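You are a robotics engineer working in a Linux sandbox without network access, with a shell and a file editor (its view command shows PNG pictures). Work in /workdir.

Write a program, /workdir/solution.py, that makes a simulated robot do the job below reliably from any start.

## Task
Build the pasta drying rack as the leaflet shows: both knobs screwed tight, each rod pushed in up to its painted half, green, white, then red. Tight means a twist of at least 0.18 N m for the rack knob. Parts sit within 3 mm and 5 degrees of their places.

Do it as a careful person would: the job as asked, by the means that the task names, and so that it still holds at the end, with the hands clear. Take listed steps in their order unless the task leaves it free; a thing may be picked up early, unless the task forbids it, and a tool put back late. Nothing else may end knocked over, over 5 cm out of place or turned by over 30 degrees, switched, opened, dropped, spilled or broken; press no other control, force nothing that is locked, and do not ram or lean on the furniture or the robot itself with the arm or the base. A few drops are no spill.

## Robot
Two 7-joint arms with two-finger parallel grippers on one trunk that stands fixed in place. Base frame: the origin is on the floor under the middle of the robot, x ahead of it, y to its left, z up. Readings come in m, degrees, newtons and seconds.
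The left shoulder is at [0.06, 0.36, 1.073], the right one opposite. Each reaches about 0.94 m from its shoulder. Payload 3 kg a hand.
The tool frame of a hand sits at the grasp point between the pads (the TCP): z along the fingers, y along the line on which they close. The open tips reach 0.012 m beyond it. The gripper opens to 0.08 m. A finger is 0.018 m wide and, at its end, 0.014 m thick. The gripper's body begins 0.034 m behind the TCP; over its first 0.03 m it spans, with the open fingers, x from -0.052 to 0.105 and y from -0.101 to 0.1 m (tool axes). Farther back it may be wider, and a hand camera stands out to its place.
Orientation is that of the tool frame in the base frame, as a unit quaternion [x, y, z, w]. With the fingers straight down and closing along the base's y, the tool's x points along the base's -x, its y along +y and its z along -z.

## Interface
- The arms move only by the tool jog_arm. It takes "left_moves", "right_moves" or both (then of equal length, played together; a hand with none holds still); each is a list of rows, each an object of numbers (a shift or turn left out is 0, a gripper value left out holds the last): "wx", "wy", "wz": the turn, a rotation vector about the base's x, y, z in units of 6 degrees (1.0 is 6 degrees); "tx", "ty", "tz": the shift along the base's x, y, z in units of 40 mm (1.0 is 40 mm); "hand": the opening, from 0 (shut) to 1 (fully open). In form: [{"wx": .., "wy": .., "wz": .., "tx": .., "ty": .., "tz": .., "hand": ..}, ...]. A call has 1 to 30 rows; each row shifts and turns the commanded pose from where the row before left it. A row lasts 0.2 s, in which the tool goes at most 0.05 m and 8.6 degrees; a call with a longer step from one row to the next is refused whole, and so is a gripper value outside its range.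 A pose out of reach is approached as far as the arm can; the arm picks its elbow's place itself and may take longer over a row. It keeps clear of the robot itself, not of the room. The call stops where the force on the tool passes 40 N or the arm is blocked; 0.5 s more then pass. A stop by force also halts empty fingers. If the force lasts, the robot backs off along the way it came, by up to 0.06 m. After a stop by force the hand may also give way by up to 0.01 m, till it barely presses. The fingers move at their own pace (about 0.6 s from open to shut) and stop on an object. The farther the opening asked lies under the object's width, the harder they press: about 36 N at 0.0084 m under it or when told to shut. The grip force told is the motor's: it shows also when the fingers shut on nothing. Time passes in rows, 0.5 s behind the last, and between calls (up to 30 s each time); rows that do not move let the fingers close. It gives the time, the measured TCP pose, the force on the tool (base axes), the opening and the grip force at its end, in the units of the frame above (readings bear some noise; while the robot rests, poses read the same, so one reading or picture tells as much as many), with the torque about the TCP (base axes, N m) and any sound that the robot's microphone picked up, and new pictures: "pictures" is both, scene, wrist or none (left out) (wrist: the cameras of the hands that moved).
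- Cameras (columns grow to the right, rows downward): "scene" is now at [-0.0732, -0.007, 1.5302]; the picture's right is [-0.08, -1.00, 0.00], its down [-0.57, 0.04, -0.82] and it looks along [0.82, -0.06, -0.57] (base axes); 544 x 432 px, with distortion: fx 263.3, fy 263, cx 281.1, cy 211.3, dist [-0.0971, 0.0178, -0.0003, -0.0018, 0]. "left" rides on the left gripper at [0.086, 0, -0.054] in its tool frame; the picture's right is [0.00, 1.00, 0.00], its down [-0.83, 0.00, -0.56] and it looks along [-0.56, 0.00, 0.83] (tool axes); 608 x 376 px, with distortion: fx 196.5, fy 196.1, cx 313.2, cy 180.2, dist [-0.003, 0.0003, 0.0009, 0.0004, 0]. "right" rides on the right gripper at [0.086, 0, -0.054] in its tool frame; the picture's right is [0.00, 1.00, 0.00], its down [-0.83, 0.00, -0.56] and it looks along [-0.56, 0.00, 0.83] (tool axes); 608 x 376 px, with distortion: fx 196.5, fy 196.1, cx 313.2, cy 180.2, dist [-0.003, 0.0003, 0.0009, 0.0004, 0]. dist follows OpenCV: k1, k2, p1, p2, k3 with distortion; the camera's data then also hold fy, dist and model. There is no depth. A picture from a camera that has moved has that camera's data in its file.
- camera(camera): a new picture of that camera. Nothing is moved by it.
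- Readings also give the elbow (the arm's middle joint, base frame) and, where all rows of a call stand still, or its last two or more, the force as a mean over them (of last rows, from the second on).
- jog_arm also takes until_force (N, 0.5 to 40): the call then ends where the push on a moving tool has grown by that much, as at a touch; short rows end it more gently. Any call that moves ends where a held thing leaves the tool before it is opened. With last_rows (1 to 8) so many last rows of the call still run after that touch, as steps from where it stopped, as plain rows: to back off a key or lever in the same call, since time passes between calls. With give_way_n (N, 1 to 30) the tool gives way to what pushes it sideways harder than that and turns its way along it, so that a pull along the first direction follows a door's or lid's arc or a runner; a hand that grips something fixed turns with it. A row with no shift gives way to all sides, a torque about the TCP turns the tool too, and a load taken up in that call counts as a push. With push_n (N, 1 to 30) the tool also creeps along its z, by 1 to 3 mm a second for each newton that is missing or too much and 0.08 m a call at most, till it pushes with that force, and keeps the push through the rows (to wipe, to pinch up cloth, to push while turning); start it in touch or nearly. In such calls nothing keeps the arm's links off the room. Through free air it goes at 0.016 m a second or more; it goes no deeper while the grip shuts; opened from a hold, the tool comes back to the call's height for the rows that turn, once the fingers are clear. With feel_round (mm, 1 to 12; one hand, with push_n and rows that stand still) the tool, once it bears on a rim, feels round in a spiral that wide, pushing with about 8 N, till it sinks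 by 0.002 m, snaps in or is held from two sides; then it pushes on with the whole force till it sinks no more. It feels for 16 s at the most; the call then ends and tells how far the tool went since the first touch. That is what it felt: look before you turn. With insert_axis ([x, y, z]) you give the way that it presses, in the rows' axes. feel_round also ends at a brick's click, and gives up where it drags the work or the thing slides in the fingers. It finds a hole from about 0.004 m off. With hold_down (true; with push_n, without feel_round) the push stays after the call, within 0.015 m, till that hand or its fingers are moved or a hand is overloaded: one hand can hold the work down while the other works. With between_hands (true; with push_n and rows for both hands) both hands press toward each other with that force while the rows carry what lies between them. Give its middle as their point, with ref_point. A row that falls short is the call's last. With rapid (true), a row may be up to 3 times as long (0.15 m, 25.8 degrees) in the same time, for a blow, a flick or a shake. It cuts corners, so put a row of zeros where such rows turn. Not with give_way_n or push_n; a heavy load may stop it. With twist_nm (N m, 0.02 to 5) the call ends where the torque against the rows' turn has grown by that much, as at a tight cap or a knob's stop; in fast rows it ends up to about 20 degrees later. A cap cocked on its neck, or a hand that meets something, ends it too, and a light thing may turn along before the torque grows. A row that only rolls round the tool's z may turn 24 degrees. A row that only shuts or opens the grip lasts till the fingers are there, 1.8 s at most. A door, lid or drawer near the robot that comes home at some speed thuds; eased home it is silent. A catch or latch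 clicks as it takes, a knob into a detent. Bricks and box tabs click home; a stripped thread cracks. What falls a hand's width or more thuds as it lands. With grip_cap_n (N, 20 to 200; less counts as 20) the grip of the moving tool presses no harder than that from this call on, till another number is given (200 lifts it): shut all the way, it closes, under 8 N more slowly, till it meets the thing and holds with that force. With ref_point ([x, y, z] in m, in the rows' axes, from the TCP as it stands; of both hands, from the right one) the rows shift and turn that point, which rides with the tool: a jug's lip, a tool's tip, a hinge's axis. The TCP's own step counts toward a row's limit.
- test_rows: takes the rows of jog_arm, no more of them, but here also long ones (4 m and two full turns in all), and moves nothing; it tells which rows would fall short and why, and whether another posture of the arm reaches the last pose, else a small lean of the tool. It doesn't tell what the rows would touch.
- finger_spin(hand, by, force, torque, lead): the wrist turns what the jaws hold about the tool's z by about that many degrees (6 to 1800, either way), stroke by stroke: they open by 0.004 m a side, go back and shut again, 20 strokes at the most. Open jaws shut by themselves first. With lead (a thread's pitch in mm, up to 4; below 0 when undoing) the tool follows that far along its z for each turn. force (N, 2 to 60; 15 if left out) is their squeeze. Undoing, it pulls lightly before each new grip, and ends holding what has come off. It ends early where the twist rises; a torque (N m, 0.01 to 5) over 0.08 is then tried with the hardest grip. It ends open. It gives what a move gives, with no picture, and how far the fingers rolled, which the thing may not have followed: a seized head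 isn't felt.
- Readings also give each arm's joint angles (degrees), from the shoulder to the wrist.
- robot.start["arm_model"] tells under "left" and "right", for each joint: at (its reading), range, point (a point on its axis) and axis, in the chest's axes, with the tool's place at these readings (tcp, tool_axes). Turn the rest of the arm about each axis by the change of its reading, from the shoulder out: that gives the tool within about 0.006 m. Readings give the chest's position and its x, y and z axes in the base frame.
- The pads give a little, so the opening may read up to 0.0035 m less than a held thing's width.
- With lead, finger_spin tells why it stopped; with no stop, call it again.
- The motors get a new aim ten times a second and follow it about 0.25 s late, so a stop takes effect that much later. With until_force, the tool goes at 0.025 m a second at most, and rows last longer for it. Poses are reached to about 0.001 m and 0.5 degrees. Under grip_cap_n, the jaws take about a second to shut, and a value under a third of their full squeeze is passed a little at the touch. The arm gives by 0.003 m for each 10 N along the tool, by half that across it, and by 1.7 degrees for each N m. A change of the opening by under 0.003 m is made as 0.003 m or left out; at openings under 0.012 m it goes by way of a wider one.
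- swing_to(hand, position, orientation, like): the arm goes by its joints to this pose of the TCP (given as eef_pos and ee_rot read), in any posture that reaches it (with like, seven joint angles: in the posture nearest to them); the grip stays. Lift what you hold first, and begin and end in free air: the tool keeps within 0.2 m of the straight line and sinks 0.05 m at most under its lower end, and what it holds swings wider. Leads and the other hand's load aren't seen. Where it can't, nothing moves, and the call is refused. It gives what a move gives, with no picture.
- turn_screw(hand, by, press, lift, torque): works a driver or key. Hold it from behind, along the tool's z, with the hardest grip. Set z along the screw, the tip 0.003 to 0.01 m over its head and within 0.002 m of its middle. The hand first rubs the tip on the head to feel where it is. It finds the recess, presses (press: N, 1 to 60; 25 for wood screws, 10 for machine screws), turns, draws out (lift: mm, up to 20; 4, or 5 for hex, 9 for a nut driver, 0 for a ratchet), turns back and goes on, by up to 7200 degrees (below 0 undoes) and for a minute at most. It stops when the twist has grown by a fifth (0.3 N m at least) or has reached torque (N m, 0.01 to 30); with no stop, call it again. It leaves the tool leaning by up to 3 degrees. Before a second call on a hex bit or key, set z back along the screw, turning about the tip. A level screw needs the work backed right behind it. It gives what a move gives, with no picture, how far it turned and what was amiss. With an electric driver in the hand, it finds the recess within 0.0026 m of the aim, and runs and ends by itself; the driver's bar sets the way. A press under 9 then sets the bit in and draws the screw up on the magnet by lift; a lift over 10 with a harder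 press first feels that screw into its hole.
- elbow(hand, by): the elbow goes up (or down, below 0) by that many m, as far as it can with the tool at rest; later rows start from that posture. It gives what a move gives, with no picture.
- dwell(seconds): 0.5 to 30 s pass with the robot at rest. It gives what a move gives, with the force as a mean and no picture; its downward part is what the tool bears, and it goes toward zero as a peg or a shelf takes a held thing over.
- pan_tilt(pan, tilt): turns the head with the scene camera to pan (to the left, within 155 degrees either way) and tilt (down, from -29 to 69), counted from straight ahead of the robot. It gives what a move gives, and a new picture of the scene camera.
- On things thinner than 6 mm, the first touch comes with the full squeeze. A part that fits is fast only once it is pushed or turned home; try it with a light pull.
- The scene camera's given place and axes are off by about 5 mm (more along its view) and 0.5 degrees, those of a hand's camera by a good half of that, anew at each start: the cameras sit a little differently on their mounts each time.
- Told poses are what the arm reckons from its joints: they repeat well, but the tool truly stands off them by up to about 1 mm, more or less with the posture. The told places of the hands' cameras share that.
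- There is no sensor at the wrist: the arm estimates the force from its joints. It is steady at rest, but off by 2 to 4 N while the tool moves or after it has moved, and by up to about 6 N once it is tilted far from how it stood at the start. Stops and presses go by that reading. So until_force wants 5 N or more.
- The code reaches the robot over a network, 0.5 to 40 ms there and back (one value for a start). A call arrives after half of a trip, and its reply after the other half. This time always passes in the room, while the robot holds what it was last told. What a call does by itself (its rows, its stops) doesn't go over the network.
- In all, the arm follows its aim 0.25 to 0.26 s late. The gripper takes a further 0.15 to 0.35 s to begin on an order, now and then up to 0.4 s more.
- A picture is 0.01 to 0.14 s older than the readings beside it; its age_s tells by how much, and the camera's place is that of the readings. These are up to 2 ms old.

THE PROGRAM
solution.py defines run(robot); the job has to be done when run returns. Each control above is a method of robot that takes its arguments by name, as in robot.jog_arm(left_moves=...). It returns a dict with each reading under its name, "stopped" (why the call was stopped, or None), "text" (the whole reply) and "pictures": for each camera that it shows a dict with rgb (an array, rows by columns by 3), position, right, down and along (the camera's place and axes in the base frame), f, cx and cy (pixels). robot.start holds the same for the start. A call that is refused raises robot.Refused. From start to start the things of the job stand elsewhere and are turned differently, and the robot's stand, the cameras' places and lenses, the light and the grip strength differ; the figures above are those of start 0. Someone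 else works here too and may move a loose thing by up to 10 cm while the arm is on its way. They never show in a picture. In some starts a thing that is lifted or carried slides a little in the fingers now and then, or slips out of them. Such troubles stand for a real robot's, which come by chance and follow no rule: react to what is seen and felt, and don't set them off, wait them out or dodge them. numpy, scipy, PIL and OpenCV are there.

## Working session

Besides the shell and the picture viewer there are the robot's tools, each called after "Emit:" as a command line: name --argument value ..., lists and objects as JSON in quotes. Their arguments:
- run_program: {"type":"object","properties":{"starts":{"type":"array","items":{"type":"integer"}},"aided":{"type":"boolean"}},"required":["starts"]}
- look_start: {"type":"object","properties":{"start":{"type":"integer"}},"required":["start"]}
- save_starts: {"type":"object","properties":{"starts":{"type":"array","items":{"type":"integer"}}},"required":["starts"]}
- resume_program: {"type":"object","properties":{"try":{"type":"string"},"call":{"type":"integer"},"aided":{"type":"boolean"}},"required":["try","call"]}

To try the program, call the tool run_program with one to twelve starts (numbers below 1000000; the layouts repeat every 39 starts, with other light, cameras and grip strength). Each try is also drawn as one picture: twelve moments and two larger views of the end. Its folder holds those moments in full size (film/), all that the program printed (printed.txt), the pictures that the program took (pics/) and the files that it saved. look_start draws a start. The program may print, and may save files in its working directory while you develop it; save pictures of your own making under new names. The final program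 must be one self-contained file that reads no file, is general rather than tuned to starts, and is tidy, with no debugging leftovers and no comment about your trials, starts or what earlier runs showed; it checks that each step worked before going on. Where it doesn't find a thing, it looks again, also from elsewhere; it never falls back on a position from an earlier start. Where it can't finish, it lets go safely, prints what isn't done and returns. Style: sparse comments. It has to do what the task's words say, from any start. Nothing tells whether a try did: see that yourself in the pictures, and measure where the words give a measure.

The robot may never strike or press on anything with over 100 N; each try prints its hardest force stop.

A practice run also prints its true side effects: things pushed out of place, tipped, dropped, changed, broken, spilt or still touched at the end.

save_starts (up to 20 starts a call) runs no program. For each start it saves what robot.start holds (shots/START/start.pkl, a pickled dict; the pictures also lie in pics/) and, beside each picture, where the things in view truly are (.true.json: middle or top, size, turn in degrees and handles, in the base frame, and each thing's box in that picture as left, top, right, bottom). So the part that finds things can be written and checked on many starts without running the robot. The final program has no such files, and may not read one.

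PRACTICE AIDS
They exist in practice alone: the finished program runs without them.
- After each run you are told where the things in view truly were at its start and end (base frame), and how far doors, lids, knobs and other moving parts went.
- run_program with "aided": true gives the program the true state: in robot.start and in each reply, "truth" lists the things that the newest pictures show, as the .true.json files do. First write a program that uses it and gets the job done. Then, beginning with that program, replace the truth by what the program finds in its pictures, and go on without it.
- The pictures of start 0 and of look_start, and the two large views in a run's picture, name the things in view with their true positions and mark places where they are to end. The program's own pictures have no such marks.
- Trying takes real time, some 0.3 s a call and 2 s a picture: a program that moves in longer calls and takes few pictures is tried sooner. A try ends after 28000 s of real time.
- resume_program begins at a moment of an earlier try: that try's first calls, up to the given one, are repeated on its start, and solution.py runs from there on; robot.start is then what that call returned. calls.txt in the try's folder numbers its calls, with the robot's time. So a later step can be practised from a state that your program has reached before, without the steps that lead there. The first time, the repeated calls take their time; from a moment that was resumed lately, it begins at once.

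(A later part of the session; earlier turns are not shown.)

```bash
cd /workdir && cat src/d_arm.py; sed -n 1,330p src/e_job.py
```

```text
# ---------------------------------------------------------------- arms

class Failed(Exception):
    """A step did not work out and may be tried again."""


def tool_pose(position, yaw=0, lean=0, side=0):
    """Fingers down, then leaning their tips forward and to the left, then turned about the vertical."""
    return move(position) @ turn(Z, yaw) @ turn(X, side) @ turn(Y, 180 - lean)


class Arm:
    def __init__(self, job, name, side):
        self.job, self.name, self.side = job, name, side
        self.shoulder = np.array([0.06, 0.36 * side, 1.073])
        self.rest = tool_pose((0.48, 0.5 * side, 1.1))
        self.aim = self.pose
        self.held = self.grip = None
        self.greys = []
        picture = job.state['pictures'][name]
        camera = move(picture['position'])
        camera[:3, :3] = np.array([picture['right'], picture['down'], picture['along']]).T
        self.mount = inverse(self.pose) @ camera

    @property
    def pose(self):
        pose = move(self.job.state[self.name + '_eef_pos'])
        pose[:3, :3] = Rotation.from_quat(self.job.state[self.name + '_ee_rot']).as_matrix()
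        return pose

    @property
    def opening(self):
        return self.job.state[self.name + '_opening']

    def spare(self, *poses):
        """How much reach is left at the farthest of these poses."""
        def left_over(pose):
            wrist = apply(pose, -0.207 * Z) - self.shoulder
            along = wrist @ pose[:3, 2]
            return 0.716 - np.hypot(along, norm(wrist - along * pose[:3, 2]) - 0.088)
        return min(map(left_over, poses))

    def choose(self, holds, poses):
        """The first hold on a part that reaches all its poses with ease, else the one that reaches best."""
        return max(holds, key=lambda hold: min(0.012, self.spare(*(pose @ hold for pose in poses))))

    def within_reach(self, pose):
        way = unit((self.shoulder - place(pose)) * [1, 1, 0])
        return move(1.3 * max(0.015 - self.spare(pose), 0) * way) @ pose

    def bearing(self, point):
        return np.degrees(np.arctan2(*(point - self.shoulder)[1::-1]))

    def approach(self, tool, back=0):
        """The way to any pose: turning and then leaning the tool in free air, and from there coming down on it."""
        bearing, normal = self.bearing(place(tool)), np.cross(-Z, tool[:3, 2])
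        lean = turn(unit(normal), np.degrees(np.arctan2(norm(normal), -tool[2, 2])))
        hub = self.shoulder + apply(turn(Z, bearing), (0.54, 0, 0.06))
        middle = bearing - 45 * self.side
        yaw = middle + (heading(inverse(lean) @ tool) - middle) % 360 - 180
        before = move(-back, 0, 0.045) @ tool
        return ([tool_pose(hub, middle), tool_pose(hub, yaw), move(hub - place(tool)) @ tool],
                [raised(before, TABLE + 0.31 - before[2, 3]), before, raised(tool, 0.045), tool])

    def slips(self, slide, swing):
        """How the held part may have moved: along the pads, and a post also about its round stud."""
        return [Freedom([self.held], (slide, 0.3, slide, 0.1, swing, 0.1), self.pose),
                Freedom([self.held], (0, 0, 0, 0, 0, 2.5 * (self.held.kind is POST_KIND)))]

    def rows(self, poses, step=0.048, spin=8.4):
        rows = []
        for pose in poses:
            shift, rotation = place(pose) - place(self.aim), rotation_between(self.aim, pose)
            count = int(np.ceil(max(norm(shift) / step, norm(rotation) / spin, 1)))
            values = np.r_[shift / 0.04, rotation / 6] / count
            rows += [dict(zip(('tx', 'ty', 'tz', 'wx', 'wy', 'wz'), values.tolist())) for _ in range(count)]
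            self.aim = pose
        return rows

    def can_go(self, poses):
        aim, rows = self.aim, self.rows(poses, 1, 180)
        self.aim = aim
        return 'every row is in reach' in self.job.robot.test_rows(**{self.name + '_moves': rows})['text']

    def call(self, name, **arguments):
        try:
            reply = self.job.state = getattr(self.job.robot, name)(**arguments)
        except self.job.robot.Refused as refusal:
            self.aim = self.pose
            raise Failed(f'the {self.name} arm refused: {refusal}')
        if self.held:
            self.held.pose = self.pose @ self.grip
            if 'left the tool' in reply['text'] or self.opening < 0.003:
                self.held, self.aim = None, self.pose
                raise Failed('a part slipped out of the fingers')
        return reply

    def jog(self, rows, **options):
        """Plays rows. False if they ended at the touch or twist that was asked for."""
        for first in range(0, len(rows), 30):
            reply = self.call('jog_arm', **{self.name + '_moves': rows[first:first + 30]}, **options)
            short = 'out of reach' in reply['text']
            if reply['stopped'] or short:
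                self.aim = self.pose
                if short or 'asked' not in reply['text']:
                    raise Failed(f"the {self.name} arm {'fell short' if short else 'was stopped'}")
                return False
        return True

    def go(self, *poses, step=0.048, spin=8.4, opening=None, **options):
        rows = self.rows(poses, step, spin)
        if opening is not None:
            rows[0]['hand'] = opening / 0.08
        return self.jog(rows, **options)

    def bring(self, *poses, **options):
        """Moves the held part through poses of its own."""
        return self.go(*(pose @ inverse(self.grip) for pose in poses), **options)

    def slide(self, shift, **options):
        return self.go(move(shift) @ self.aim, **options)

    def press(self, shift, force, step=0.004):
        """Goes straight on until it touches. True if it did."""
        start = self.aim
        if self.slide(shift, step=step, until_force=force):
            return False
        self.aim = move(unit(shift) * ((place(self.pose) - place(start)) @ unit(shift))) @ start
        return True

    def feel(self, *poses):
        """Goes slowly where there may be something in the way."""
        if not self.go(*poses, step=0.01, until_force=12):
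            raise Failed(f'the {self.name} hand met something')

    def fingers(self, opening):
        self.jog([{'hand': opening / 0.08}])

    def shut_on(self, width):
        self.fingers(0)
        if not -0.0035 < self.opening - width < 0.0025:
            raise Failed('the grip missed')

    def release(self, opening):
        """Opens, and draws the fingers back along themselves."""
        self.held = None
        self.jog([{'hand': opening / 0.08}] + self.rows([self.aim @ move(-0.04 * Z)], 0.02))

    def unwind(self):
        """Turns the tool back in free air if it points far from its usual way."""
        if self.aim[2, 2] > -0.55 or abs(heading(self.aim)) < 60:
            turning, descent = self.approach(self.aim)
            self.go(descent[0], *turning[::-1])

    def park(self):
        """Goes up and back to its resting place, and takes up its plain posture."""
        self.unwind()
        x, y, z = place(self.aim)
        if norm(place(self.aim) - place(self.rest)) > 0.01:
            self.go(move(max(min(0.6 - x, 0), -0.08), 0, max(1.08 - z, 0)) @ self.aim, self.rest)
        self.straighten()

    def straighten(self):
        angles = self.job.state[self.name + '_joint angles']
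        if max(abs(angles[2]), abs(angles[4])) > 45 and self.pose[0, 3] < 0.63 and self.pose[2, 3] > 1.05:
            self.call('swing_to', hand=self.name, position=place(self.rest).tolist(), like=[0, -20, 0, 135, 0, 60, 0],
                      orientation=Rotation.from_matrix(self.rest[:3, :3]).as_quat().tolist())
            self.aim = self.pose

    def withdraw(self):
        """Backs out of whatever it was at, and parks."""
        if not self.held:
            self.fingers(min(self.opening + 0.008, 0.08))
            way = -0.04 * self.aim[:3, 2]
        elif self.held.kind is ROD_KIND:
            way = -0.13 * self.held.pose[:3, 0] * (self.aim[0, 3] > 0.6)
        else:
            way = 0.07 * Z
        for motion in (lambda: self.slide(way, step=0.02), self.park, self.straighten):
            with contextlib.suppress(Failed):
                motion()

    def look(self):
        """Lets the arm come to rest, reckons its further moves from where it truly stands, and takes a picture."""
        self.call('dwell', seconds=0.5)
        self.aim = self.pose
        picture = self.job.robot.camera(camera=self.name)['pictures'][self.name]
        arms = sorted(self.job.arms, key=lambda arm: arm is not self)
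        hands = [Thing(gripper(arm.opening), arm.pose) for arm in arms]
        return View(picture, self.pose @ self.mount, hands, self.job.scene, self.greys)


# ---------------------------------------------------------------- the job

SEEN, FAINT = 0.5, 0.35
ROD_ORDER = [GREEN] * 2 + [WHITE] * 3 + [RED] * 2
NUDGES = [np.array([x, y, 0]) * 0.003 for x, y in ((0, 0), (0, 0), (1, 0), (-1, 0), (0, 1), (0, -1))]
THREAD_PITCH, THREAD_LENGTH, KNOB_GRIP = 0.00125, 0.0075, 0.018
RAIL_HOLD = tool_pose((0, HOLE_PITCH / 2, 0.009), 90, -35)
ROLLS = (0, 20, 40, 55)
PLAY = 0.008
SIDES = [turn(Y, tip) @ turn(Z, yaw) for tip in (0, -90) for yaw in (0, 90, -90, 180)]
FREE_SPOTS = [move(*at, 0) @ turn(Z, yaw) for at in ((-0.18, 0.53), (-0.235, 0)) for yaw in (170, 90)]


def carry_along(group, pose):
    change = pose @ inverse(group[0].pose)
    for thing in group:
        thing.pose = change @ thing.pose


class Job:
    def __init__(self, robot):
        self.robot, self.state = robot, robot.start
        self.arms = self.left, self.right = Arm(self, 'left', 1), Arm(self, 'right', -1)
        # A group is a thing on the table, followed by the parts that it carries.
        self.groups = [[Thing(solids, move(0, 0, TABLE))] for solids in (BASE, POST_BOARD, ROD_BOARD, RAIL_BOARD)]
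        self.rack, post_tray, rod_tray, rail_tray = self.groups
        self.base, *self.boards = (group[0] for group in self.groups)
        self.posts, self.knobs = (
            [Part(solids, kind, post_tray, move(*at, slot_height), self.base, move(0, y, seat_height))
             for at, y in zip(slots, (-SOCKET_Y, SOCKET_Y))]
            for solids, kind, slots, slot_height, seat_height in (
                (POST, POST_KIND, HOLDERS, HOLDER_TOP - TENON, SOCKET_FLOOR),
                (KNOB, KNOB_KIND, PEDESTALS, PEDESTAL_TOP, RAIL_TOP)))
        self.rail = Part(RAIL, RAIL_KIND, rail_tray, move(0, 0, RAIL_REST), self.base, move(0, 0, RAIL_HEIGHT))
        self.rods = [Part(ROD[OTHER], ROD_KIND, rod_tray, move(0, y, ROD_REST), self.base) for y in CRADLES]
        self.scene = [thing for group in self.groups for thing in group]
        self.last_overview = None, None
        self.to_turn, self.free_spots = 0, []

    def other(self, arm):
        return self.right if arm is self.left else self.left

    def holder(self):
        return next((arm for arm in self.arms if arm.held), None)

    def besides(self, *things):
        return [thing for thing in self.scene if thing not in things]

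    def regroup(self, part, group=None):
        for other in self.groups:
            if part in other:
                other.remove(part)
        if group is not None:
            group.append(part)

    # ---- finding things

    def align(self, views, group, spreads, span=16, need=SEEN):
        """Fits a group as one piece. Keeps the result only if the pictures bear it out."""
        before = group[0].pose
        if fit(views, group, self.scene, [Freedom(group, spreads, before)], span) > need:
            return True
        carry_along(group, before)
        return False

    def find(self, views, group, around, reach):
        """Searches the table for a group that stands on its first member."""
        lead = group[0]
        before = lead.pose
        in_the_way = [self.base] if lead.solids is RAIL_BOARD else []
        for pose in search(views, lead.solids, move(0, 0, TABLE), around, reach, range(-30, 31, 3), in_the_way):
            carry_along(group, pose)
            if self.align(views, group, (8, 12, 0, 0, 0, 1.5), 20):
                return True
        carry_along(group, before)
        return False

    def survey(self):
        """Finds the kit, and from several sides of it how the hand cameras sit on their mounts."""
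        left, right = self.arms
        right.go(tool_pose((0.56, -0.25, 1.1), 10), opening=0.08)
        left.go(tool_pose((0.6, 0.2, 1.1)), opening=0.08)
        shots = {arm: [arm.look()] for arm in self.arms}
        for views in shots.values():
            fit(views, [], [], [Freedom(views, (2.5, 2.5, 5, 0, 0, 0))], 12, pads=True)
        self.keep_mounts(shots)
        missing = self.groups
        for y in (None, 0.35, 0.05):
            if y is not None:
                left.go(tool_pose((0.58, y, 1.16)))
                shots[left].append(left.look())
            missing = [g for g in missing if not self.find(shots[left] + shots[right], g, (0.78, 0.1), 0.5)]
            if not missing:
                break
        else:
            raise Failed('the kit was not found')
        for arm, at, yaw, lean in ((left, (-0.16, 0.12, 0.3), -50, 12), (right, (-0.2, -0.26, 0.27), 50, 15),
                                   (right, (-0.24, -0.36, 0.24), -10, 10), (left, (-0.17, 0.03, 0.26), 45, 10)):
            arm.go(arm.within_reach(tool_pose(place(self.base.pose) + at, yaw, lean)))
            shots[arm].append(arm.look())
        views = shots[left] + shots[right]
        self.read_rods(shots[right])
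        freedoms = ([Freedom(own, (1.5, 1.5, 2, 0.25, 0.25, 0.25)) for own in shots.values()]
                    + [Freedom(group, (3, 3, 0, 0, 0, 0.5), group[0].pose) for group in self.groups]
                    + [Freedom([self.rail], (1, 2, 0, 0, 0, 0.3))]
                    + [Freedom([view], (0.3, 0.3, 0.3, 0.05, 0.05, 0.05)) for view in views])
        if fit(views, [t for t in self.scene if t not in self.knobs], self.scene, freedoms, 8, pads=True) < SEEN:
            raise Failed('the pictures of the kit do not agree')
        for own in freedoms[-len(views):]:
            own.shift(-own.used)
        self.keep_mounts(shots)
        self.free_spots = [move(place(self.base.pose)) @ spot for spot in FREE_SPOTS]
        right.park()

    @staticmethod
    def keep_mounts(shots):
        for arm, views in shots.items():
            arm.mount = inverse(views[0].hands[0].pose) @ views[0].pose

    def read_rods(self, views):
        """Tells the rods by the colour of their painted halves, and gives each its hole."""
        def colour_of(rod):
            paint = apply(rod.pose, np.outer(np.linspace(-0.1, -0.03, 8), X))
            votes = dict.fromkeys(ROD_ORDER, 0)
            for view in views:
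                seen = view.read(view.project(paint)[0][None])[0][view.shows(paint)]
                for colour in votes:
                    votes[colour] += view.likeness(seen, colour).sum()
            return max(votes, key=votes.get)

        self.locate(views, self.rods[0].tray)
        colours = {rod: colour_of(rod) for rod in self.rods}
        self.rods.sort(key=lambda rod: (ROD_ORDER.index(colours[rod]), -rod.pose[1, 3]))
        if [colours[rod] for rod in self.rods] != ROD_ORDER:
            raise Failed('the colours of the rods are not clear')
        for hole, rod in enumerate(self.rods):
            rod.solids, rod.seat = ROD[colours[rod]], move(0, (3 - hole) * HOLE_PITCH, RAIL_HEIGHT)

    def overview(self):
        """Looks at the rack and the parts on its left from above."""
        if self.last_overview[0] is not self.state:
            self.right.park()
            self.left.go(self.left.within_reach(tool_pose(place(self.base.pose) + (-0.19, 0.12, 0.32), 0, 24)))
            views = [self.left.look()]
            self.last_overview = self.state, views
            self.locate(views, self.rack)
        return self.last_overview[1]

    def take_turn(self, spot):
        """Gives the arm on the side of this place, with the other one out of its way."""
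        arm = self.left if spot[1] > self.base.pose[1, 3] - 0.13 else self.right
        self.other(arm).park()
        return arm

    def look_down(self, spot):
        """Two views of a place on the table, from above the height of the rack."""
        arm, views = self.take_turn(spot), []
        for yaw in (-35, 35):
            arm.go(arm.within_reach(swung(tool_pose((spot[0] - 0.1, spot[1], TABLE + 0.32)), spot, yaw)))
            views.append(arm.look())
        return views

    def locate(self, views, group, need=SEEN):
        """Makes sure of where the rack or a board stands, which may have been moved."""
        lead = group[0]
        carry_along(group, raised(lead.pose, TABLE - lead.pose[2, 3]))
        if not (self.align(views, group, (3, 3, 0, 0, 0, 0.7), need=need)
                or self.align(views, group, (12, 12, 0, 0, 0, 4), 28)
                or self.find(views, group, place(lead.pose), 0.14)):
            raise Failed('the rack or a board is not to be seen')

    # ---- handling parts

    def pick(self, arm, part, hold, opening, spreads, above):
        """Comes down on a part, looking once more just before, and grips it."""
        stray = part not in part.tray
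        if not stray:
            part.slot = inverse(part.tray[0].pose) @ part.pose
            self.regroup(part)
        for _ in range(3):
            before = part.pose
            arm.go(part.pose @ move(above) @ hold, opening=opening)
            views = [arm.look()]
            share = fit(views, [part], self.scene, [Freedom([part], spreads, before)], 24)
            if max(share, stray and self.evidence(views, part)) < FAINT:
                part.pose = before
                raise Failed('a part is not where it was')
            if part.distance(before) < 0.005:
                break
        arm.feel(part.pose @ move(above / 2) @ hold, part.pose @ hold)
        arm.shut_on(part.width(hold))
        off = inverse(part.pose @ hold) @ arm.pose
        arm.grip = inverse(hold @ move(off[0, 3], 0, off[2, 3]) @ turn(Y, rotation_between(np.eye(4), off)[1]))
        arm.held = part

    def see_grip(self, arm, views):
        """Measures how the part has slid and turned between the pads, by a little or by a lot."""
        part, tries = arm.held, []
        starts = [(tilt, 3, 1.2, 12) for tilt in (0, 2.5, -2.5, 5, 7.5, 10)] + [(0, 6, 4, 24), (0, 14, 8, 44)]
        for tilt, slide, swing, span in starts:
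            part.pose = arm.pose @ turn(Y, tilt) @ arm.grip
            share = fit(views, [part], self.scene, arm.slips(slide, swing), span)
            tries.append((share - 0.002 * span - 0.008 * abs(tilt), part.pose))
            if share > 0.92:
                break
        share, part.pose = max(tries, key=lambda tried: tried[0])
        if share < FAINT:
            raise Failed('the held part cannot be made out')
        arm.grip = inverse(arm.pose) @ part.pose

    def gauge(self, arm):
        """Measures the held part against the rack, from the holding hand and from the other one."""
        views, part = [arm.look(), self.other(arm).look()], arm.held
        self.locate(views, self.rack)
        self.see_grip(arm, views)
        freedoms = [Freedom(self.rack, (1.5, 1, 1, 0, 0, 0.3), self.base.pose),
                    Freedom(views[1:], (1.5, 1.5, 1.5, 0.15, 0.15, 0.15))]
        fit(views, self.rack + [part], self.scene, freedoms + arm.slips(1.5, 0.7), 8)
        arm.grip = inverse(arm.pose) @ part.pose

    def line_up(self, arm, offset):
        """Holds the part at an offset from its seat, and corrects until it is seen to be there."""
        part = arm.held
        for _ in range(3):
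            arm.bring(part.goal @ offset)
            self.gauge(arm)
            if part.distance(part.goal @ offset) < 0.005:
                return

    def put_down(self, arm, rim, stand_off):
        """Lowers the held part into its seat, trying about it if it lands on the rim."""
        part = arm.held
        for nudge in NUDGES:
            self.line_up(arm, move(stand_off))
            arm.bring(raised(part.goal, stand_off[2]), move(nudge) @ raised(part.goal, rim + 0.01), step=0.012)
            start = arm.aim
            for force in (6, 9):
                arm.press((part.goal[2, 3] - part.pose[2, 3] - 0.005) * Z, force)
                left_over = part.pose[2, 3] - part.goal[2, 3]
                if left_over < 0.003:
                    self.regroup(part, self.rack)
                    return
                if left_over > rim - 0.003:
                    break
            arm.go(start, step=0.015)
        raise Failed('a part does not go in')

    def confirm(self, part, spreads):
        """Checks from above that a part sits in its seat."""
        self.regroup(part)
        views = self.overview()
        part.pose = part.goal
        if not self.align(views, [part], spreads) or part.distance(part.goal) > 0.004:
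            raise Failed('a part does not sit at its place')
        part.pose = part.goal
        self.regroup(part, self.rack)

    # ---- stray parts

    def evidence(self, views, part):
        """How well edges that nothing else accounts for bear out a stray part's pose. A hole tells which way is up."""
        points, others = part.outline(), self.besides(part)
        height = points[:, 2].min() - TABLE
        if height < -0.004 or any(thing.contains([points.mean(0)]) for thing in others):
            return 0
        floats = height > 0.005 and not Thing(part.solids, raised(part.pose, -0.005)).meets(*others)
        borne = shown = whole = 0
        holes = []
        for view in views:
            edges = Edges(view, part, self.scene, 1)
            if len(edges.points):
                strange, score = view.read(edges.pixels[None], view.strange)[0], edges.score.max(1)
                borne, shown = borne + score @ strange, shown + strange.sum()
                holes.extend((score * strange)[edges.kind == HOLE])
            whole += len(Edges(view, part, [], 1).points)
        return borne / max(shown, 0.6 * whole, 25) * (1 + 0.15 * sum(holes) / max(len(holes), 8) - 0.06 * floats)

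    def best_of(self, views, part, starts):
        tries = []
        for part.pose in starts:
            fit(views, [part], self.scene, [Freedom([part], (6, 6, 6, 5, 5, 5))])
            tries.append((self.evidence(views, part), part.pose))
        share, part.pose = max(tries, key=lambda tried: tried[0])
        return share

    def spot(self, views, part, around, reach):
        """Searches the pictures for a part that lies loose at, under or near a pose. Gives the evidence."""
        for view in views:
            view.set_aside(self.besides(part))
        starts, parts = [around], self.besides(part, self.base, *self.boards)
        for lying, floor in itertools.product(part.kind.lies, (0, BOARD_TOP, BASE_TOP, PEDESTAL_TOP)):
            rest = raised(lying, TABLE + floor)
            starts += search(views, part.solids, rest, place(around), reach, range(0, 360, 5), parts, [self.base])
            starts.append(raised(level(around), -around[2, 3]) @ rest)
        self.best_of(views, part, starts)
        return self.best_of(views, part, [part.pose] + part.look_alikes())

    def look_close(self, part):
        """Views of a stray part from two sides, as near as the things around it allow."""
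        centre, size = part.outline().mean(0), np.ptp(part.outline(), axis=0).max()
        arm, views = self.take_turn(centre), []
        for side in (-1, 1):
            for yaw, lean in ((50, 0), (35, 25), (20, 0), (20, 45)):
                tool = tool_pose(centre, arm.bearing(centre) + side * yaw, lean) @ move(-(0.045 + size / 2) * Z)
                if way := self.way_to(arm, part, inverse(part.pose) @ tool, part.pose):
                    turning, descent = way
                    arm.go(*turning, descent[0])
                    arm.feel(*descent[1:])
                    views.append(arm.look())
                    arm.go(*descent[::-1], turning[-1], step=0.03)
                    break
        return views

    def seek(self, part):
        """Looks for a stray part in its slot, in its seat, where it was last, and to either side."""
        last = raised(part.pose, 2 - part.pose[2, 3])
        spots = [(part.home, part.tray), (part.goal, self.rack), (last, None)]
        spots.sort(key=lambda spot: norm(place(spot[0] - last)[:2]) if spot[1] else 0.15)
        for pose, group in spots + [(self.base.pose @ move(-0.06, y, 0), None) for y in (0.32, -0.32)]:
            part.pose = last
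            views = self.look_down(place(pose))
            for other in self.groups:
                self.align(views, other, (3, 3, 0, 0, 0, 0.7), need=0.8)
            if group:
                self.locate(views, group)
                part.pose = pose = part.goal if group is self.rack else part.home
                if self.align(views, [part], (4, 4, 3, 1, 1, 1), 12, 0.7) and part.distance(pose) < 0.009:
                    return self.regroup(part, group)
```

```bash
cd /workdir && sed -n 331,745p src/e_job.py; cat src/x_run.py
```

```text
            if (self.spot(views, part, pose, 0.2) > 0.4
                    and self.spot(views + self.look_close(part), part, part.pose, 0.12) > SEEN):
                return
        part.pose = last
        raise Failed('a part is lost')

    def is_clear(self, part, hold, tool):
        """Whether the open hand, and the part in it, touch nothing else at this pose of the tool."""
        hand = Thing(gripper(round(part.width(hold) + PLAY, 3)), tool)
        load = Thing(part.solids, tool @ inverse(hold))
        if hand.outline()[:, 2].min() < TABLE + 0.002 or hand.meets(load, *self.besides(part)):
            return False
        load.pose = raised(load.pose, 0.005)
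        return not load.meets(*self.besides(part, part.tray[0]))

    def way_to(self, arm, part, hold, pose):
        """A free way for the arm to the part in this pose, from above or from the front, if there is one."""
        for back in (0, 0.1, 0.2):
            turning, descent = arm.approach(pose @ hold, back)
            way = descent[::-1] + turning[-1:]
            if (way[0][2, 2] < 0.05 and arm.spare(*way) > 0.008
                    and all(self.is_clear(part, hold, tool) for leg in zip(way, way[1:]) for tool in between(*leg))
                    and arm.can_go(turning + descent)):
                return turning, descent
        return None

    def resting_places(self, part):
        return [part.home] + [spot @ lie for lie in part.kind.lies for spot in self.free_spots]

    def plan_retrieval(self, part):
        """The arm, the part's pose, the hold, the way, and the place to take it to, which is None for its seat."""
        def awkward(tool):
            return tool[2, 2] + 0.03 * tool[0, 0]

        @functools.cache
        def way_of(index):
            return self.way_to(takes[index][0], part, *takes[index][1:3])

        kind, takes = part.kind, []
        for (rank, grip), side, lean, back in itertools.product(
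                enumerate(kind.grips), SIDES, range(-60, 61, 10), (0, 0.003, 0.006)):
            hold = move(grip) @ side @ tool_pose((0, 0, 0), 0, lean) @ move(-back * Z)
            for pose in (part.pose @ twin for twin in kind.twins if part.width(hold) < 0.04):
                tool = pose @ hold
                if abs(tool[2, 1]) < 0.2 and tool[2, 2] < -0.45 and self.is_clear(part, hold, tool):
                    cost = awkward(tool) + abs(tool[2, 1]) + 20 * back + 0.03 * rank
                    takes += [(arm, hold, pose, cost) for arm in self.arms]
        for target in [None] * (kind is POST_KIND or kind is RAIL_KIND) + self.resting_places(part):
            end = raised(part.goal, 0.04) if target is None else target
            for index in np.argsort([cost + 0.35 * awkward(end @ hold) for _, hold, _, cost in takes]):
                arm, hold, pose, _ = takes[index]
                if (target is not None or arm is self.left) and self.way_to(arm, part, hold, end) and way_of(index):
                    return arm, pose, hold, way_of(index), target
        raise Failed('a part lies where it cannot be taken')

    def retrieve(self, part):
        """Finds a stray part, and takes it on toward its seat or back to its slot, if need be by way of a free spot."""
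        for _ in range(4):
            self.seek(part)
            if part in part.tray + self.rack:
                return
            arm, part.pose, hold, (turning, descent), target = self.plan_retrieval(part)
            self.other(arm).park()
            opening = part.width(hold) + PLAY
            arm.go(*turning, descent[0], opening=opening)
            arm.feel(*descent[1:3])
            self.pick(arm, part, hold, opening, (2, 2, 2, 1, 1, 1), 0.045 * part.pose[2, :3])
            arm.feel(*descent[2::-1])
            arm.go(*turning[::-1])
            if target is None:
                arm.go(*arm.approach(part.goal @ hold)[0])
                return
            self.lay_down(arm, target)
        raise Failed('a part does not stay in its slot')

    def lay_down(self, arm, target=None):
        """Sets the held part down, in its slot if the hold allows it."""
        part, hold = arm.held, inverse(arm.grip)
        if target is None:
            target = next((p for p in self.resting_places(part) if self.way_to(arm, part, hold, p)), part.home)
        in_slot = np.allclose(target, part.home)
        self.other(arm).park()
        turning, descent = self.way_to(arm, part, hold, target) or arm.approach(target @ hold)
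        arm.go(*turning, descent[0])
        arm.feel(*descent[1:3])
        with contextlib.suppress(Failed):
            views = [arm.look()]
            if in_slot:
                self.locate(views, part.tray)
                target = part.home
            self.see_grip(arm, views)
        for nudge in NUDGES[1:] + [2 * nudge for nudge in NUDGES[2:]]:
            arm.bring(raised(part.pose, 0.005), move(nudge) @ raised(target, 0.04), step=0.01)
            arm.press(-0.043 * Z, 6)
            if part.pose[2, 3] - target[2, 3] < 0.02:
                break
        arm.release(arm.opening + PLAY)
        arm.park()

    # ---- base, posts and rail

    def draw_base_near(self):
        """Draws the base by its collar toward the robot until the rail can be set on it."""
        arm = self.left
        hold = tool_pose((0, SOCKET_Y, COLLAR_TOP + 0.001), -180, -15)

        def lacking():
            return 0.004 - arm.spare(raised(self.rail.goal, 0.046) @ RAIL_HOLD)

        self.overview()
        if lacking() < 0.003:
            return
        way = [tool_pose(place(self.base.pose) + at, yaw, lean)
               for at, yaw, lean in (((-0.2, 0.06, 0.32), -60, 0), ((-0.14, 0.06, 0.3), -180, -15))]
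        arm.go(*way, self.base.pose @ move(-0.02, -0.02, 0.1) @ hold, opening=0.056)
        self.locate([arm.look()], self.rack, FAINT)
        arm.go(raised(self.base.pose @ hold, 0.04))
        arm.feel(self.base.pose @ hold)
        arm.shut_on(self.base.width(hold))
        self.base.pose = move(place(self.base.pose) - 1.05 * lacking() * X)
        arm.go(self.base.pose @ hold, step=0.004, spin=1)
        arm.fingers(0.056)
        arm.go(raised(arm.aim, 0.04), *way[::-1])
        self.overview()
        if lacking() > 0.004:
            raise Failed('the base is still out of reach')

    def set_post(self, post):
        arm, eye = self.arms
        if post in post.tray:
            self.locate(self.overview(), post.tray)
            holds = [tool_pose((0, 0, POST_TOP + 0.017), yaw, lean)
                     for yaw, lean in ((-15, 15), (-20, 22), (-30, 29), (-38, 36))]
            hold = arm.choose(holds, [post.pose, raised(post.pose, 0.075), post.goal, raised(post.goal, 0.06)])
            arm.go(move(-0.06, 0, 0.08) @ post.pose @ hold, opening=0.04)
            self.pick(arm, post, hold, 0.04, (4, 4, 0, 0, 0, 0.2), 0.05 * Z)
            arm.slide(0.075 * Z, step=0.015)
            self.see_grip(arm, [arm.look()])
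            arm.bring(move(-0.03, -0.07, post.goal[2, 3] + 0.075 - post.pose[2, 3]) @ level(post.pose))
        if arm.held:
            stand_off = np.array([-0.004 * np.clip(np.degrees(np.arccos(-arm.grip[2, 2])) - 15, 0, 21), 0, 0.06])
            arm.bring(post.goal @ move(stand_off + 0.015 * Z))
            eye.go(eye.within_reach(post.goal @ tool_pose((-0.13, -0.18, 0.24), 55, 30)))
            self.put_down(arm, TENON, stand_off)
            arm.release(0.04)
            arm.slide(0.03 * Z - 0.03 * X)
            arm.unwind()
        self.confirm(post, (1, 1, 8, 0.3, 0.3, 1))

    def set_rail(self, rail):
        arm, eye = self.arms
        if rail in rail.tray:
            self.locate(self.overview(), rail.tray)
            arm.go(tool_pose(place(rail.pose) + 0.24 * Z - 0.03 * X, 45), rail.pose @ tool_pose(0.15 * Z, 90),
                   opening=0.048)
            self.pick(arm, rail, RAIL_HOLD, 0.048, (3, 4, 0, 0, 0, 1), 0.08 * Z)
            arm.slide(0.05 * Z, step=0.0125)
            self.see_grip(arm, [arm.look()])
        if arm.held:
            arm.bring(move(-0.14, 0, 0.065) @ rail.goal, move(-0.03, 0, 0.06) @ rail.goal)
            eye.go(eye.within_reach(self.base.pose @ tool_pose((-0.15, -0.26, 0.32), 45, 40)))
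            self.put_down(arm, 0.034, 0.046 * Z)
            arm.release(0.048)
            arm.slide(0.03 * Z - 0.015 * X)
            arm.unwind()
            arm.go(rail.goal @ tool_pose((-0.15, 0.11, 0.1), 45))
        self.confirm(rail, (1, 1, 8, 1.5, 0.3, 0.3))

    # ---- knobs

    def start_knob(self, knob):
        """Sets a knob on its stud and gives it the first turn."""
        arm, eye = self.arms
        ahead = arm.bearing(place(knob.goal)) - heading(knob.goal)

        def over(height, yaw):
            return move(0, 0, THREAD_LENGTH + height) @ turn(Z, ahead + yaw)

        if not arm.held:
            self.locate(self.overview(), knob.tray)
            holds = [tool_pose(KNOB_GRIP * Z, 0, lean) for lean in (0, 12, 22, 30, 36, 40)]
            hold = arm.choose(holds, [knob.goal @ over(0.015, yaw) for yaw in (-20, 20)])
            knob.pose = move(place(knob.pose)) @ turn(Z, -1.5 * np.degrees(np.arccos(-hold[2, 2])))
            arm.go(move(-0.02, 0.02, 0.18) @ knob.pose @ hold, opening=0.056)
            self.pick(arm, knob, hold, 0.056, (4, 4, 0, 0, 0, 0), 0.05 * Z)
            arm.slide(0.04 * Z, step=0.01)
            arm.slide(0.2 * Z)
        arm.bring(move(-0.06, 0, 0) @ knob.goal @ over(0.035, 0))
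        eye.go(eye.within_reach(knob.goal @ tool_pose((-0.1, -0.2, 0.09), 60, 40)))
        self.line_up(arm, over(0.015, 20))
        arm.bring(knob.goal @ over(0.008, 20), step=0.004)
        arm.press(-0.013 * Z, 5, 0.002)
        arm.go(*(swung(arm.aim, place(knob.pose), -yaw) for yaw in (20, 40)))
        arm.release(0.048)
        knob.pose, self.to_turn = knob.goal @ over(0, -20), 360 * THREAD_LENGTH / THREAD_PITCH - 40
        self.regroup(knob, self.rack)

    def sweep(self, arm, knob):
        """The widest swing of a hand about a stud: its size, the lean and the yaw it begins at."""
        centre, side = apply(knob.goal, (KNOB_GRIP + THREAD_LENGTH) * Z), np.sign(knob.seat[1, 3])
        sweeps = [(0, 0, 0)]
        for lean in (0, 15, 25, 35, 45):
            yaws = [yaw for yaw in arm.bearing(centre) + arm.side * np.arange(-80 if lean else -170, 81, 2)
                    if arm.spare(tool_pose(centre, yaw, lean)) > 0.007
                    and (lean <= 25 or side * (yaw - heading(knob.goal)) < 55)]
            if yaws:
                sweeps.append((np.ptp(yaws), lean, max(yaws)))
        return max(sweeps, key=lambda sweep: sweep[0] - sweep[1])

    def knob_gap(self, arm, knob):
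        """Looks how far a knob stands above the rail."""
        at = place(knob.goal)
        arm.go(move(at) @ turn(Z, arm.bearing(at)) @ tool_pose((-0.07, 0, 0.075), 0, 25), opening=0.048)
        views = [arm.look()]
        self.regroup(knob)
        self.locate(views, self.rack)
        knob.pose = raised(knob.goal, THREAD_LENGTH / 2)
        if not self.align(views, [knob], (0.3, 0.3, 4, 0, 0, 0)):
            raise Failed('a knob is not on its stud')
        self.regroup(knob, self.rack)
        return knob.pose[2, 3] - knob.goal[2, 3]

    def set_knob(self, knob):
        if knob not in self.rack:
            self.start_knob(knob)
        arm = max(self.arms, key=lambda arm: self.sweep(arm, knob)[0] + 20 * arm.side)
        self.other(arm).park()
        by_eye = 360 * self.knob_gap(arm, knob) / THREAD_PITCH
        if by_eye > max(self.to_turn, 0) + 400:
            self.to_turn = by_eye
        widest, lean, first = self.sweep(arm, knob)
        if widest < 20:
            raise Failed('a knob is out of reach')

        def at(yaw):
            height = THREAD_PITCH * max(round(self.to_turn / 360), 0)
            return tool_pose(apply(knob.goal, (KNOB_GRIP + height) * Z), first - yaw, lean)

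        def stroke(size, spin, twist):
            """Turns the knob, then opens and swings back. True if the twist rose on the way."""
            arm.shut_on(knob.width(move(KNOB_GRIP * Z)))
            half, whole = (swung(arm.aim, place(arm.aim), -yaw) for yaw in (size / 2, size))
            free = arm.jog(arm.rows([half, whole], spin=spin), twist_nm=twist)
            self.to_turn -= size / 2 - rotation_between(half, arm.aim)[2]
            back = arm.rows([move(place(at(0)) - place(arm.aim)) @ arm.aim, at(size / 2), at(0)], spin=20)
            arm.jog([{'hand': 0.6}] + back, rapid=True)
            return not free

        arm.go(at(widest / 2) @ move(-0.04 * Z), at(widest / 2), at(0), step=0.02)
        while self.to_turn > 16:
            stroke(min(widest, self.to_turn - 6), 8.4, 0.35)
        # The twist reading is rough, so only a large rise, felt twice, is trusted. Short of that the pads slip
        # on the seated knob, which also takes more twist than is asked.
        rises = 0
        while rises < 2 and self.to_turn > -96:
            rises += stroke(16, 2, 0.65)
        arm.go(at(widest / 2), at(widest / 2) @ move(-0.04 * Z))
        if self.knob_gap(arm, knob) > 0.0015:
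            raise Failed('a knob is not down yet')
        knob.pose = knob.goal

    # ---- rods

    def plan_rod(self, rod):
        """The arm, its hold and its roll about the rod at the board that reach both board and hole best."""
        def merit(plan):
            arm, hold, before, after = plan
            spare = arm.spare(level(rod.pose) @ turn(X, before) @ hold, rod.goal @ turn(X, after) @ hold)
            return min(spare, 0.02) - 0.003 * (arm is self.left) + 0.05 * hold[0, 3] - 0.00005 * after + 0.001 * before

        rolls = [(self.right, 0, roll) for roll in ROLLS] + [(self.left, roll, 0) for roll in (0, -6)]
        return max(((arm, tool_pose((PAINT_END - back, 0, 0.0035), 0, 20), before, after)
                    for arm, before, after in rolls for back in (0.055, 0.066, 0.076)), key=merit)[:3]

    def fetch_rod(self, rod):
        arm, hold, roll = self.plan_rod(rod)
        self.other(arm).park()
        rod.pose = level(rod.pose) @ turn(X, roll)
        x, grip = self.base.pose[0, 3], rod.pose @ hold
        arm.go(move(x - 0.22 - arm.aim[0, 3], 0, 1.04 - arm.aim[2, 3]) @ arm.aim,
               move(x - 0.22 - grip[0, 3], 0, 0.16) @ grip, opening=0.023)
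        self.locate([arm.look()], rod.tray)
        self.pick(arm, rod, hold, 0.023, (4, 3, 0, 0, 0, 1), 0.07 * Z)
        arm.slide(0.04 * Z, step=0.012)
        self.see_grip(arm, [arm.look()])
        arm.bring(move(min(x - 0.19 - rod.pose[0, 3], 0), 0, 0.11) @ rod.pose)
        return arm

    def has_entered(self, arm):
        """Whether the held rod's tip is in its hole, and is not pushing the rack over."""
        rod, base = arm.held, self.base.pose
        hole = place(rod.goal)
        seen = self.align([arm.look()], self.rack, (5, 2, 0, 0.1, 2, 2), 24)
        pushed = norm(place(rod.goal) - hole)
        carry_along(self.rack, base)
        if not seen or pushed > 0.004:
            return False
        self.gauge(arm)
        tip = apply(inverse(rod.goal) @ rod.pose, ROD_HALF * X)
        return tip[0] > -0.007 and norm(tip[1:]) < 0.005

    def enter_rod(self, arm):
        """Brings the held rod to its hole and pushes it in."""
        rod, eye = arm.held, self.other(arm)
        clear = ROD_HALF + RAIL_HALF[0] + 0.01

        def spare(roll):
            return arm.spare(rod.goal @ turn(X, roll) @ inverse(arm.grip))

        def before(back, aside=(0, 0, 0)):
            return move(aside - back * X) @ turn(X, roll)

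        roll = max(ROLLS, key=lambda roll: min(spare(roll), 0.02) - 0.00005 * roll)
        arm.bring(rod.goal @ before(clear + 0.04, 0.045 * Z))
        eye.go(eye.within_reach(rod.goal @ tool_pose((-0.11, 0.19 * eye.side, 0.12), -65 * eye.side, 40)))
        for nudge in NUDGES:
            self.line_up(arm, before(clear + 0.005, 0.018 * Z))
            arm.bring(*(rod.goal @ before(clear - gone, np.roll(nudge, 1)) for gone in (-0.005, 0.004, 0.023)),
                      step=0.005)
            if self.has_entered(arm):
                break
            arm.slide(-0.025 * rod.pose[:3, 0], step=0.01)
        else:
            raise Failed('a rod does not go in')
        beyond_reach = 1.3 * max(0.007 - spare(roll), 0)
        arm.bring(rod.goal @ before(beyond_reach + 0.012), step=0.015)
        arm.bring(rod.goal @ before(beyond_reach - 0.0028), step=0.004)
        arm.release(0.02)
        self.regroup(rod, self.rack)

    def face_rod(self, arm, rod):
        self.other(arm).park()
        arm.go(arm.within_reach(rod.goal @ tool_pose((-0.135, 0, 0.085), 0, 20)))
        return [arm.look()]

    def rod_gap(self, views, rod):
        """How far a rod's painted half is seen to stand off the rail."""
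        self.regroup(rod)
        self.locate(views, self.rack)
        tries = []
        for back in np.arange(0, 0.11, 0.01):
            rod.pose = rod.goal @ turn(Y, -2) @ move(-back * X)
            share = fit(views, [rod], self.scene, [Freedom([rod], (5, 0.3, 0.3, 0, 0.2, 0.5))])
            tries.append((share - back, rod.pose))
        share, rod.pose = max(tries, key=lambda tried: tried[0])
        if share < SEEN:
            raise Failed('a rod is not in its hole')
        self.regroup(rod, self.rack)
        return -(inverse(rod.goal) @ rod.pose)[0, 3]

    def set_rod(self, rod):
        def behind(back):
            return rod.goal @ tool_pose((-ROD_HALF - 0.0125 - back, 0, 0), 0, 20)

        arm = pusher = max(self.arms, key=lambda arm: arm.spare(behind(0)))
        if rod not in self.rack:
            arm = self.holder() or self.fetch_rod(rod)
            self.enter_rod(arm)
        gap = self.rod_gap(self.face_rod(arm, rod), rod)
        if gap > 0.0018:
            self.other(pusher).park()
            pusher.go(raised(behind(gap + 0.02), 0.06), opening=0)
            pusher.feel(behind(gap + 0.02))
            pusher.go(behind(-0.002), step=0.005)
            pusher.slide(-0.03 * X)
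            if self.rod_gap(self.face_rod(pusher, rod), rod) > 0.004:
                raise Failed('a rod stands off the rail')

    # ---- the whole

    def attempt(self, step, *parts):
        """Does a step, and after a mishap clears up and does it again."""
        for again in range(6):
            try:
                if again:
                    for arm in self.arms:
                        arm.withdraw()
                if again > 1 and self.holder():
                    self.lay_down(self.holder())
                for part in parts:
                    if not self.holder() and part not in part.tray + self.rack:
                        self.retrieve(part)
                step(*parts)
                return True
            except Failed as trouble:
                print('Trouble:', trouble)
        return False

    def steps(self):
        yield 'finding the kit', self.survey
        yield 'drawing the base near', self.draw_base_near
        for side, post in zip(('right', 'left'), self.posts):
            yield f'{side} post', self.set_post, post
        yield 'rail', self.set_rail, self.rail
        for side, knob in zip(('right', 'left'), self.knobs):
            yield f'{side} knob', self.set_knob, knob
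        for hole, rod in enumerate(self.rods, 1):
            yield f'rod {hole}', self.set_rod, rod
        for rod in self.rods:
            yield 'last check of the rods', self.set_rod, rod

    def build(self):
        left_undone = [step[0] for step in itertools.dropwhile(lambda step: self.attempt(*step[1:]), self.steps())]
        for arm in self.arms:
            with contextlib.suppress(Failed):
                if left_undone:
                    arm.withdraw()
                if arm.held:
                    self.lay_down(arm)
                arm.park()
        print('Not done: ' + ', '.join(dict.fromkeys(left_undone)) if left_undone else 'The rack is built.')


def run(robot):
    Job(robot).build()
```

View /workdir/runs/028_start218/film.png

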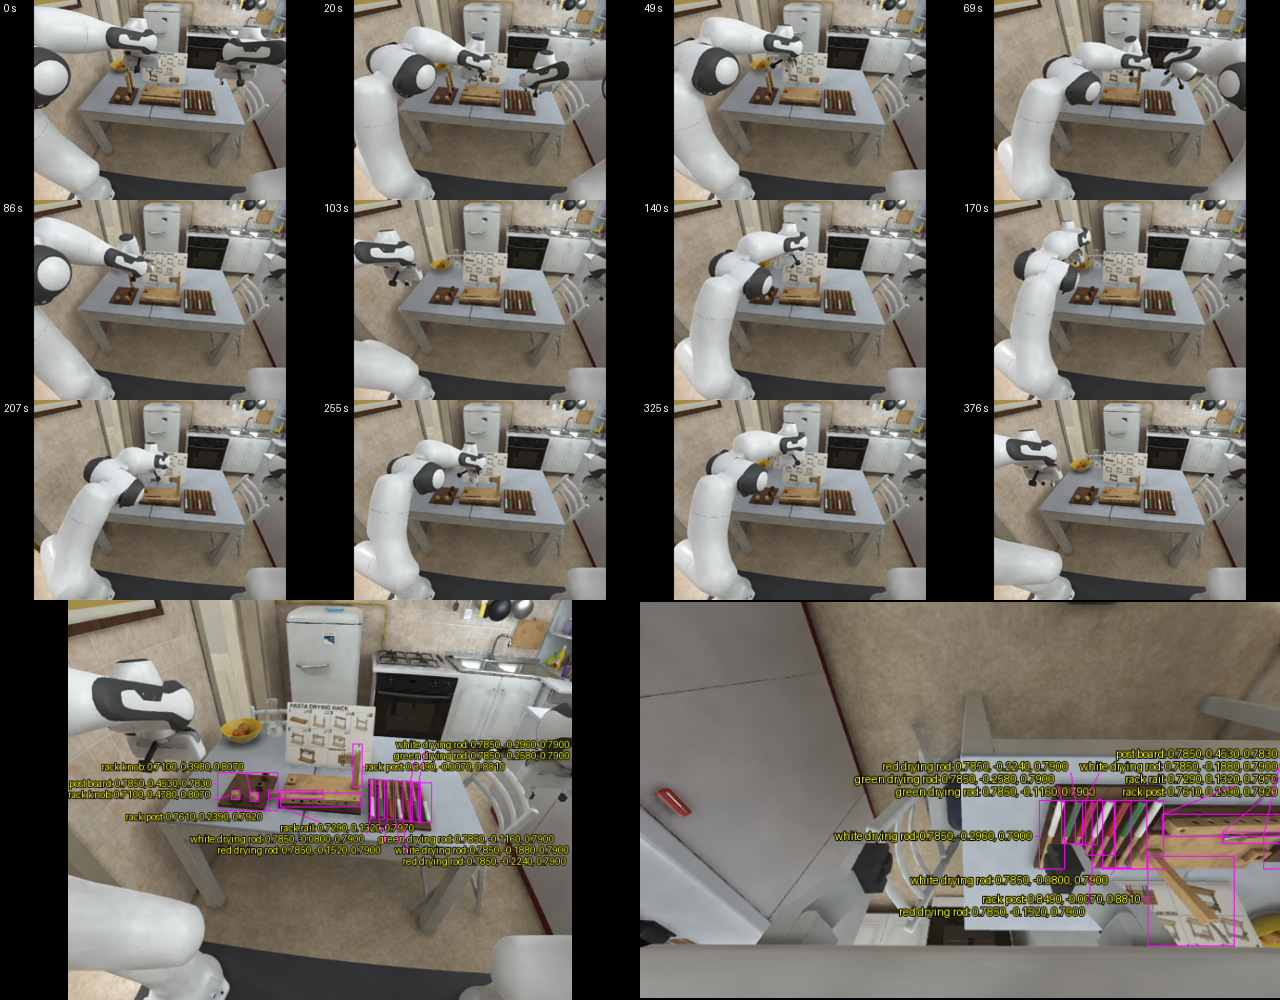

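```bash
cd /workdir && cat runs/028_start218/printed.txt; wc -l runs/028_start218/calls.txt; ls runs/028_start218/pics | wc -l; ls runs/028_start218/pics | grep png | sed -n 20,45p | tr '\n' ' '; grep -v test_rows runs/028_start218/calls.txt | sed -n 55,110p | cut -c1-140
```

```text
Trouble: a part slipped out of the fingers
Trouble: a part lies where it cannot be taken
Trouble: a part lies where it cannot be taken
Trouble: a part lies where it cannot be taken
Trouble: a part lies where it cannot be taken
Trouble: a part lies where it cannot be taken
Not done: left post, rail, right knob, left knob, rod 1, rod 2, rod 3, rod 4, rod 5, rod 6, rod 7, last check of the rods
186 runs/028_start218/calls.txt
74
096_left.png 099_left.png 106_left.png 113_left.png 126_left.png 129_left.png 136_left.png 143_left.png 155_left.png 159_left.png 165_left.png 172_left.png 183_left.png 186_left.png 192_left.png 199_left.png 210_left.png 213_left.png 55 79.8 s jog_arm
56 82.6 s jog_arm
57 84.5 s jog_arm
58 85.5 s dwell
59 85.5 s camera
60 87.3 s jog_arm
61 88.3 s jog_arm
62 89.4 s dwell
63 89.4 s camera
64 91.9 s jog_arm
65 93.2 s jog_arm
66 95.0 s jog_arm
67 96.0 s dwell
68 96.0 s camera
69 97.1 s jog_arm
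70 98.1 s jog_arm
71 99.2 s jog_arm
72 100.3 s jog_arm
73 103.0 s jog_arm
74 104.4 s jog_arm
75 105.5 s jog_arm
76 106.5 s jog_arm
77 108.4 s jog_arm
78 109.4 s dwell
79 109.4 s camera
80 111.8 s jog_arm
81 112.8 s dwell
82 112.8 s camera
84 124.5 s jog_arm
85 129.9 s jog_arm
86 131.0 s dwell
87 131.0 s camera
88 134.3 s jog_arm
90 139.6 s jog_arm
91 144.9 s jog_arm
92 146.0 s dwell
93 146.0 s camera
94 150.1 s jog_arm
95 161.0 s jog_arm
96 162.2 s jog_arm
97 164.3 s jog_arm
98 165.0 s jog_arm
99 166.1 s jog_arm
100 167.0 s jog_arm
101 169.1 s jog_arm
102 170.1 s dwell
103 170.1 s camera
104 172.4 s jog_arm
105 173.5 s dwell
106 173.5 s camera
108 186.1 s jog_arm
109 192.3 s jog_arm
110 193.3 s dwell
111 193.3 s camera
112 196.8 s jog_arm
114 201.4 s jog_arm
```

```bash
cd /workdir && cat runs/028_start206/printed.txt; awk '{print $2}' runs/028_start206/calls.txt | sort | uniq -c | sort -rn | head; head -5 runs/028_start206/calls.txt | cut -c1-200; cat mk.sh; cat devlog.py
```

```text
Trouble: a part slipped out of the fingers
Trouble: a part lies where it cannot be taken
Trouble: a part lies where it cannot be taken
Trouble: a part lies where it cannot be taken
The rack is built.
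      2 992.6
      2 98.0
      2 961.7
      2 958.1
      2 76.1
      2 69.3
      2 682.1
      2 64.8
      2 48.3
      2 448.6
1 1.3 s jog_arm
2 2.5 s jog_arm
3 3.5 s dwell
4 3.5 s camera
5 4.6 s dwell
#!/bin/bash
cd /workdir; cat src/[a-z]_*.py > solution.py
[ "$1" = final ] || cat devlog.py >> solution.py
python3 -m py_compile solution.py && wc -l solution.py

# ======================================================== development logging
import pickle, time, traceback, sys
def say(*a):
    with open('log.txt', 'a') as f: print(*a, file=f)
def fm(v, k=1): return '[' + ' '.join(('%.' + str(k) + 'f') % x for x in v) + ']'
class Spy:
    def __init__(s, robot): s.r = robot; s.start = robot.start; s.n = 0; s.last = robot.start; s.truth = {}; s.Refused = robot.Refused; s.job = None
    def where(s):
        f = sys._getframe(2); out = []
        while f:
            if isinstance(f.f_locals.get('self'), Job) and f.f_code.co_name not in ('call', 'attempt', 'build'): out.append(f.f_code.co_name)
            f = f.f_back
        return '/'.join(out[::-1][-2:])
    def __getattr__(s, name):
        def f(**kw):
            L = getattr(s.r, name)(**kw); s.n += 1; tag = s.where()
            if name == 'test_rows':
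                if 'every row' not in L['text']: say(s.n, 'test', L['text'][:150])
                return L
            if name == 'camera':
                h = kw['camera']; p = dict(L['pictures'][h]); p.update(cam=h, tag=tag, n=s.n, truth=L.get('truth'))
                p['state'] = {k: v for k, v in s.last.items() if k not in ('pictures', 'arm_model', 'truth')}
                p['png'] = cv2.imencode('.png', p.pop('rgb'))[1]
                j = s.job; p['mount'] = getattr(j, h).mount; p['scene'] = [(label(t), t.pose) for t in j.scene]
                pickle.dump(p, open('snap_%03d.pkl' % s.n, 'wb'))
                if L.get('truth'): s.truth = L['truth']
                say(s.n, 'look', h, tag)
                return L
            s.last = L
            if name == 'dwell': return L
            h = kw.get('hand') or ('left' if 'left_moves' in kw else 'right')
            known = ('t:', 'left_', 'right_', 'chest', 'head', 'left joints allow', 'right joints allow')
            extra = ' | '.join(l for l in L['text'].split('\n') if not l.startswith(known))
            aim = getattr(s.job, h).aim; R = np.eye(4); R[:3, :3] = Rotation.from_quat(L[h + '_ee_rot']).as_matrix(); p = np.array(L[h + '_eef_pos'])
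            say(s.n, 't%.0f' % L['t'], h[0], tag, fm(p * 1000), 'e', fm((p - place(aim)) * 1000), fm(rotation_between(aim, R)), 'F', fm(L[h + '_contact_force'], 0),
                'Tz', L[h + '_wrist_torque'][2], 'o%.1f' % (L[h + '_opening'] * 1000), 'q', fm(L[h + '_joint angles'], 0), extra)
            return L
        return f
def label(t):
    for k, v in dict(base=BASE, post=POST, rail=RAIL, knob=KNOB, green=ROD[GREEN], white=ROD[WHITE], red=ROD[RED], rod=ROD[OTHER], pboard=POST_BOARD, rboard=RAIL_BOARD, dboard=ROD_BOARD).items():
        if t.solids is v: return k
TRUE = dict(base='pasta rack base', post='rack post', rail='rack rail', knob='rack knob', green='green drying rod', white='white drying rod', red='red drying rod', rod='white drying rod', pboard='post board', rboard='rail board', dboard='rod board')
def error(t):
    k = label(t); T = [x for x in SPY.truth if x['name'] == TRUE[k]]
    c = apply(t.pose, Z * dict(post=0.1145, knob=0.0135).get(k, 0))
    if not T: return fm(c * 1000, 0) + ' %.1f' % heading(t.pose)
    x = min(T, key=lambda x: norm(np.array(x['centre']) - c)); d = (c - x['centre']) * 1000
    if k == 'base' or 'board' in k: d = d[:2]
    return 'err' + fm(d) + ('' if k == 'knob' else ' %.1f' % ((heading(t.pose) - x['yaw'] - 90 + 45) % 90 - 45)) + (' tilt%d' % x['tilt'] if x['tilt'] % 90 else '')
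_fit = fit
def fit(views, things, scene, freedoms, *a, **kw):
    if sys._getframe(1).f_code.co_name == 'best_of': return _fit(views, things, scene, freedoms, *a, **kw)
    t0 = time.process_time(); before = [t.pose for t in things]; r = _fit(views, things, scene, freedoms, *a, **kw)
    say('      fit %.1fs' % (time.process_time() - t0), '%.2f' % r, '; '.join('%s d%.1f %s' % (label(t), t.distance(b) * 1000, error(t)) for t, b in list(zip(things, before)) if t is things[0] or any(t is a.held for a in SPY.job.arms) or len(views) > 3 and 'board' in label(t)))
    return r
_init = Job.__init__
def _spy_init(self, robot): robot.job = self; _init(self, robot)
Job.__init__ = _spy_init
_failed = Failed.__init__
def _say_failed(self, *a): say('FAILED', *a); _failed(self, *a)
Failed.__init__ = _say_failed
_run = run
def run(robot):
    global SPY
    SPY = Spy(robot)
    try: _run(SPY)
    except Exception as e:
        say(traceback.format_exc()); print('CRASH', repr(e)[:100], 'at call', SPY.n)
    for a in (SPY.job.left, SPY.job.right): say('mount', a.name, fm(place(a.mount) * 1000))
_spot = Job.spot
def _say_spot(self, views, part, *a):
    t0 = time.process_time(); r = _spot(self, views, part, *a); say('SPOT %.0fs' % (time.process_time() - t0), len(views), '%.2f' % r, error(part), 'z', fm(part.pose[:3, 2], 2)); return r
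Job.spot = _say_spot
```

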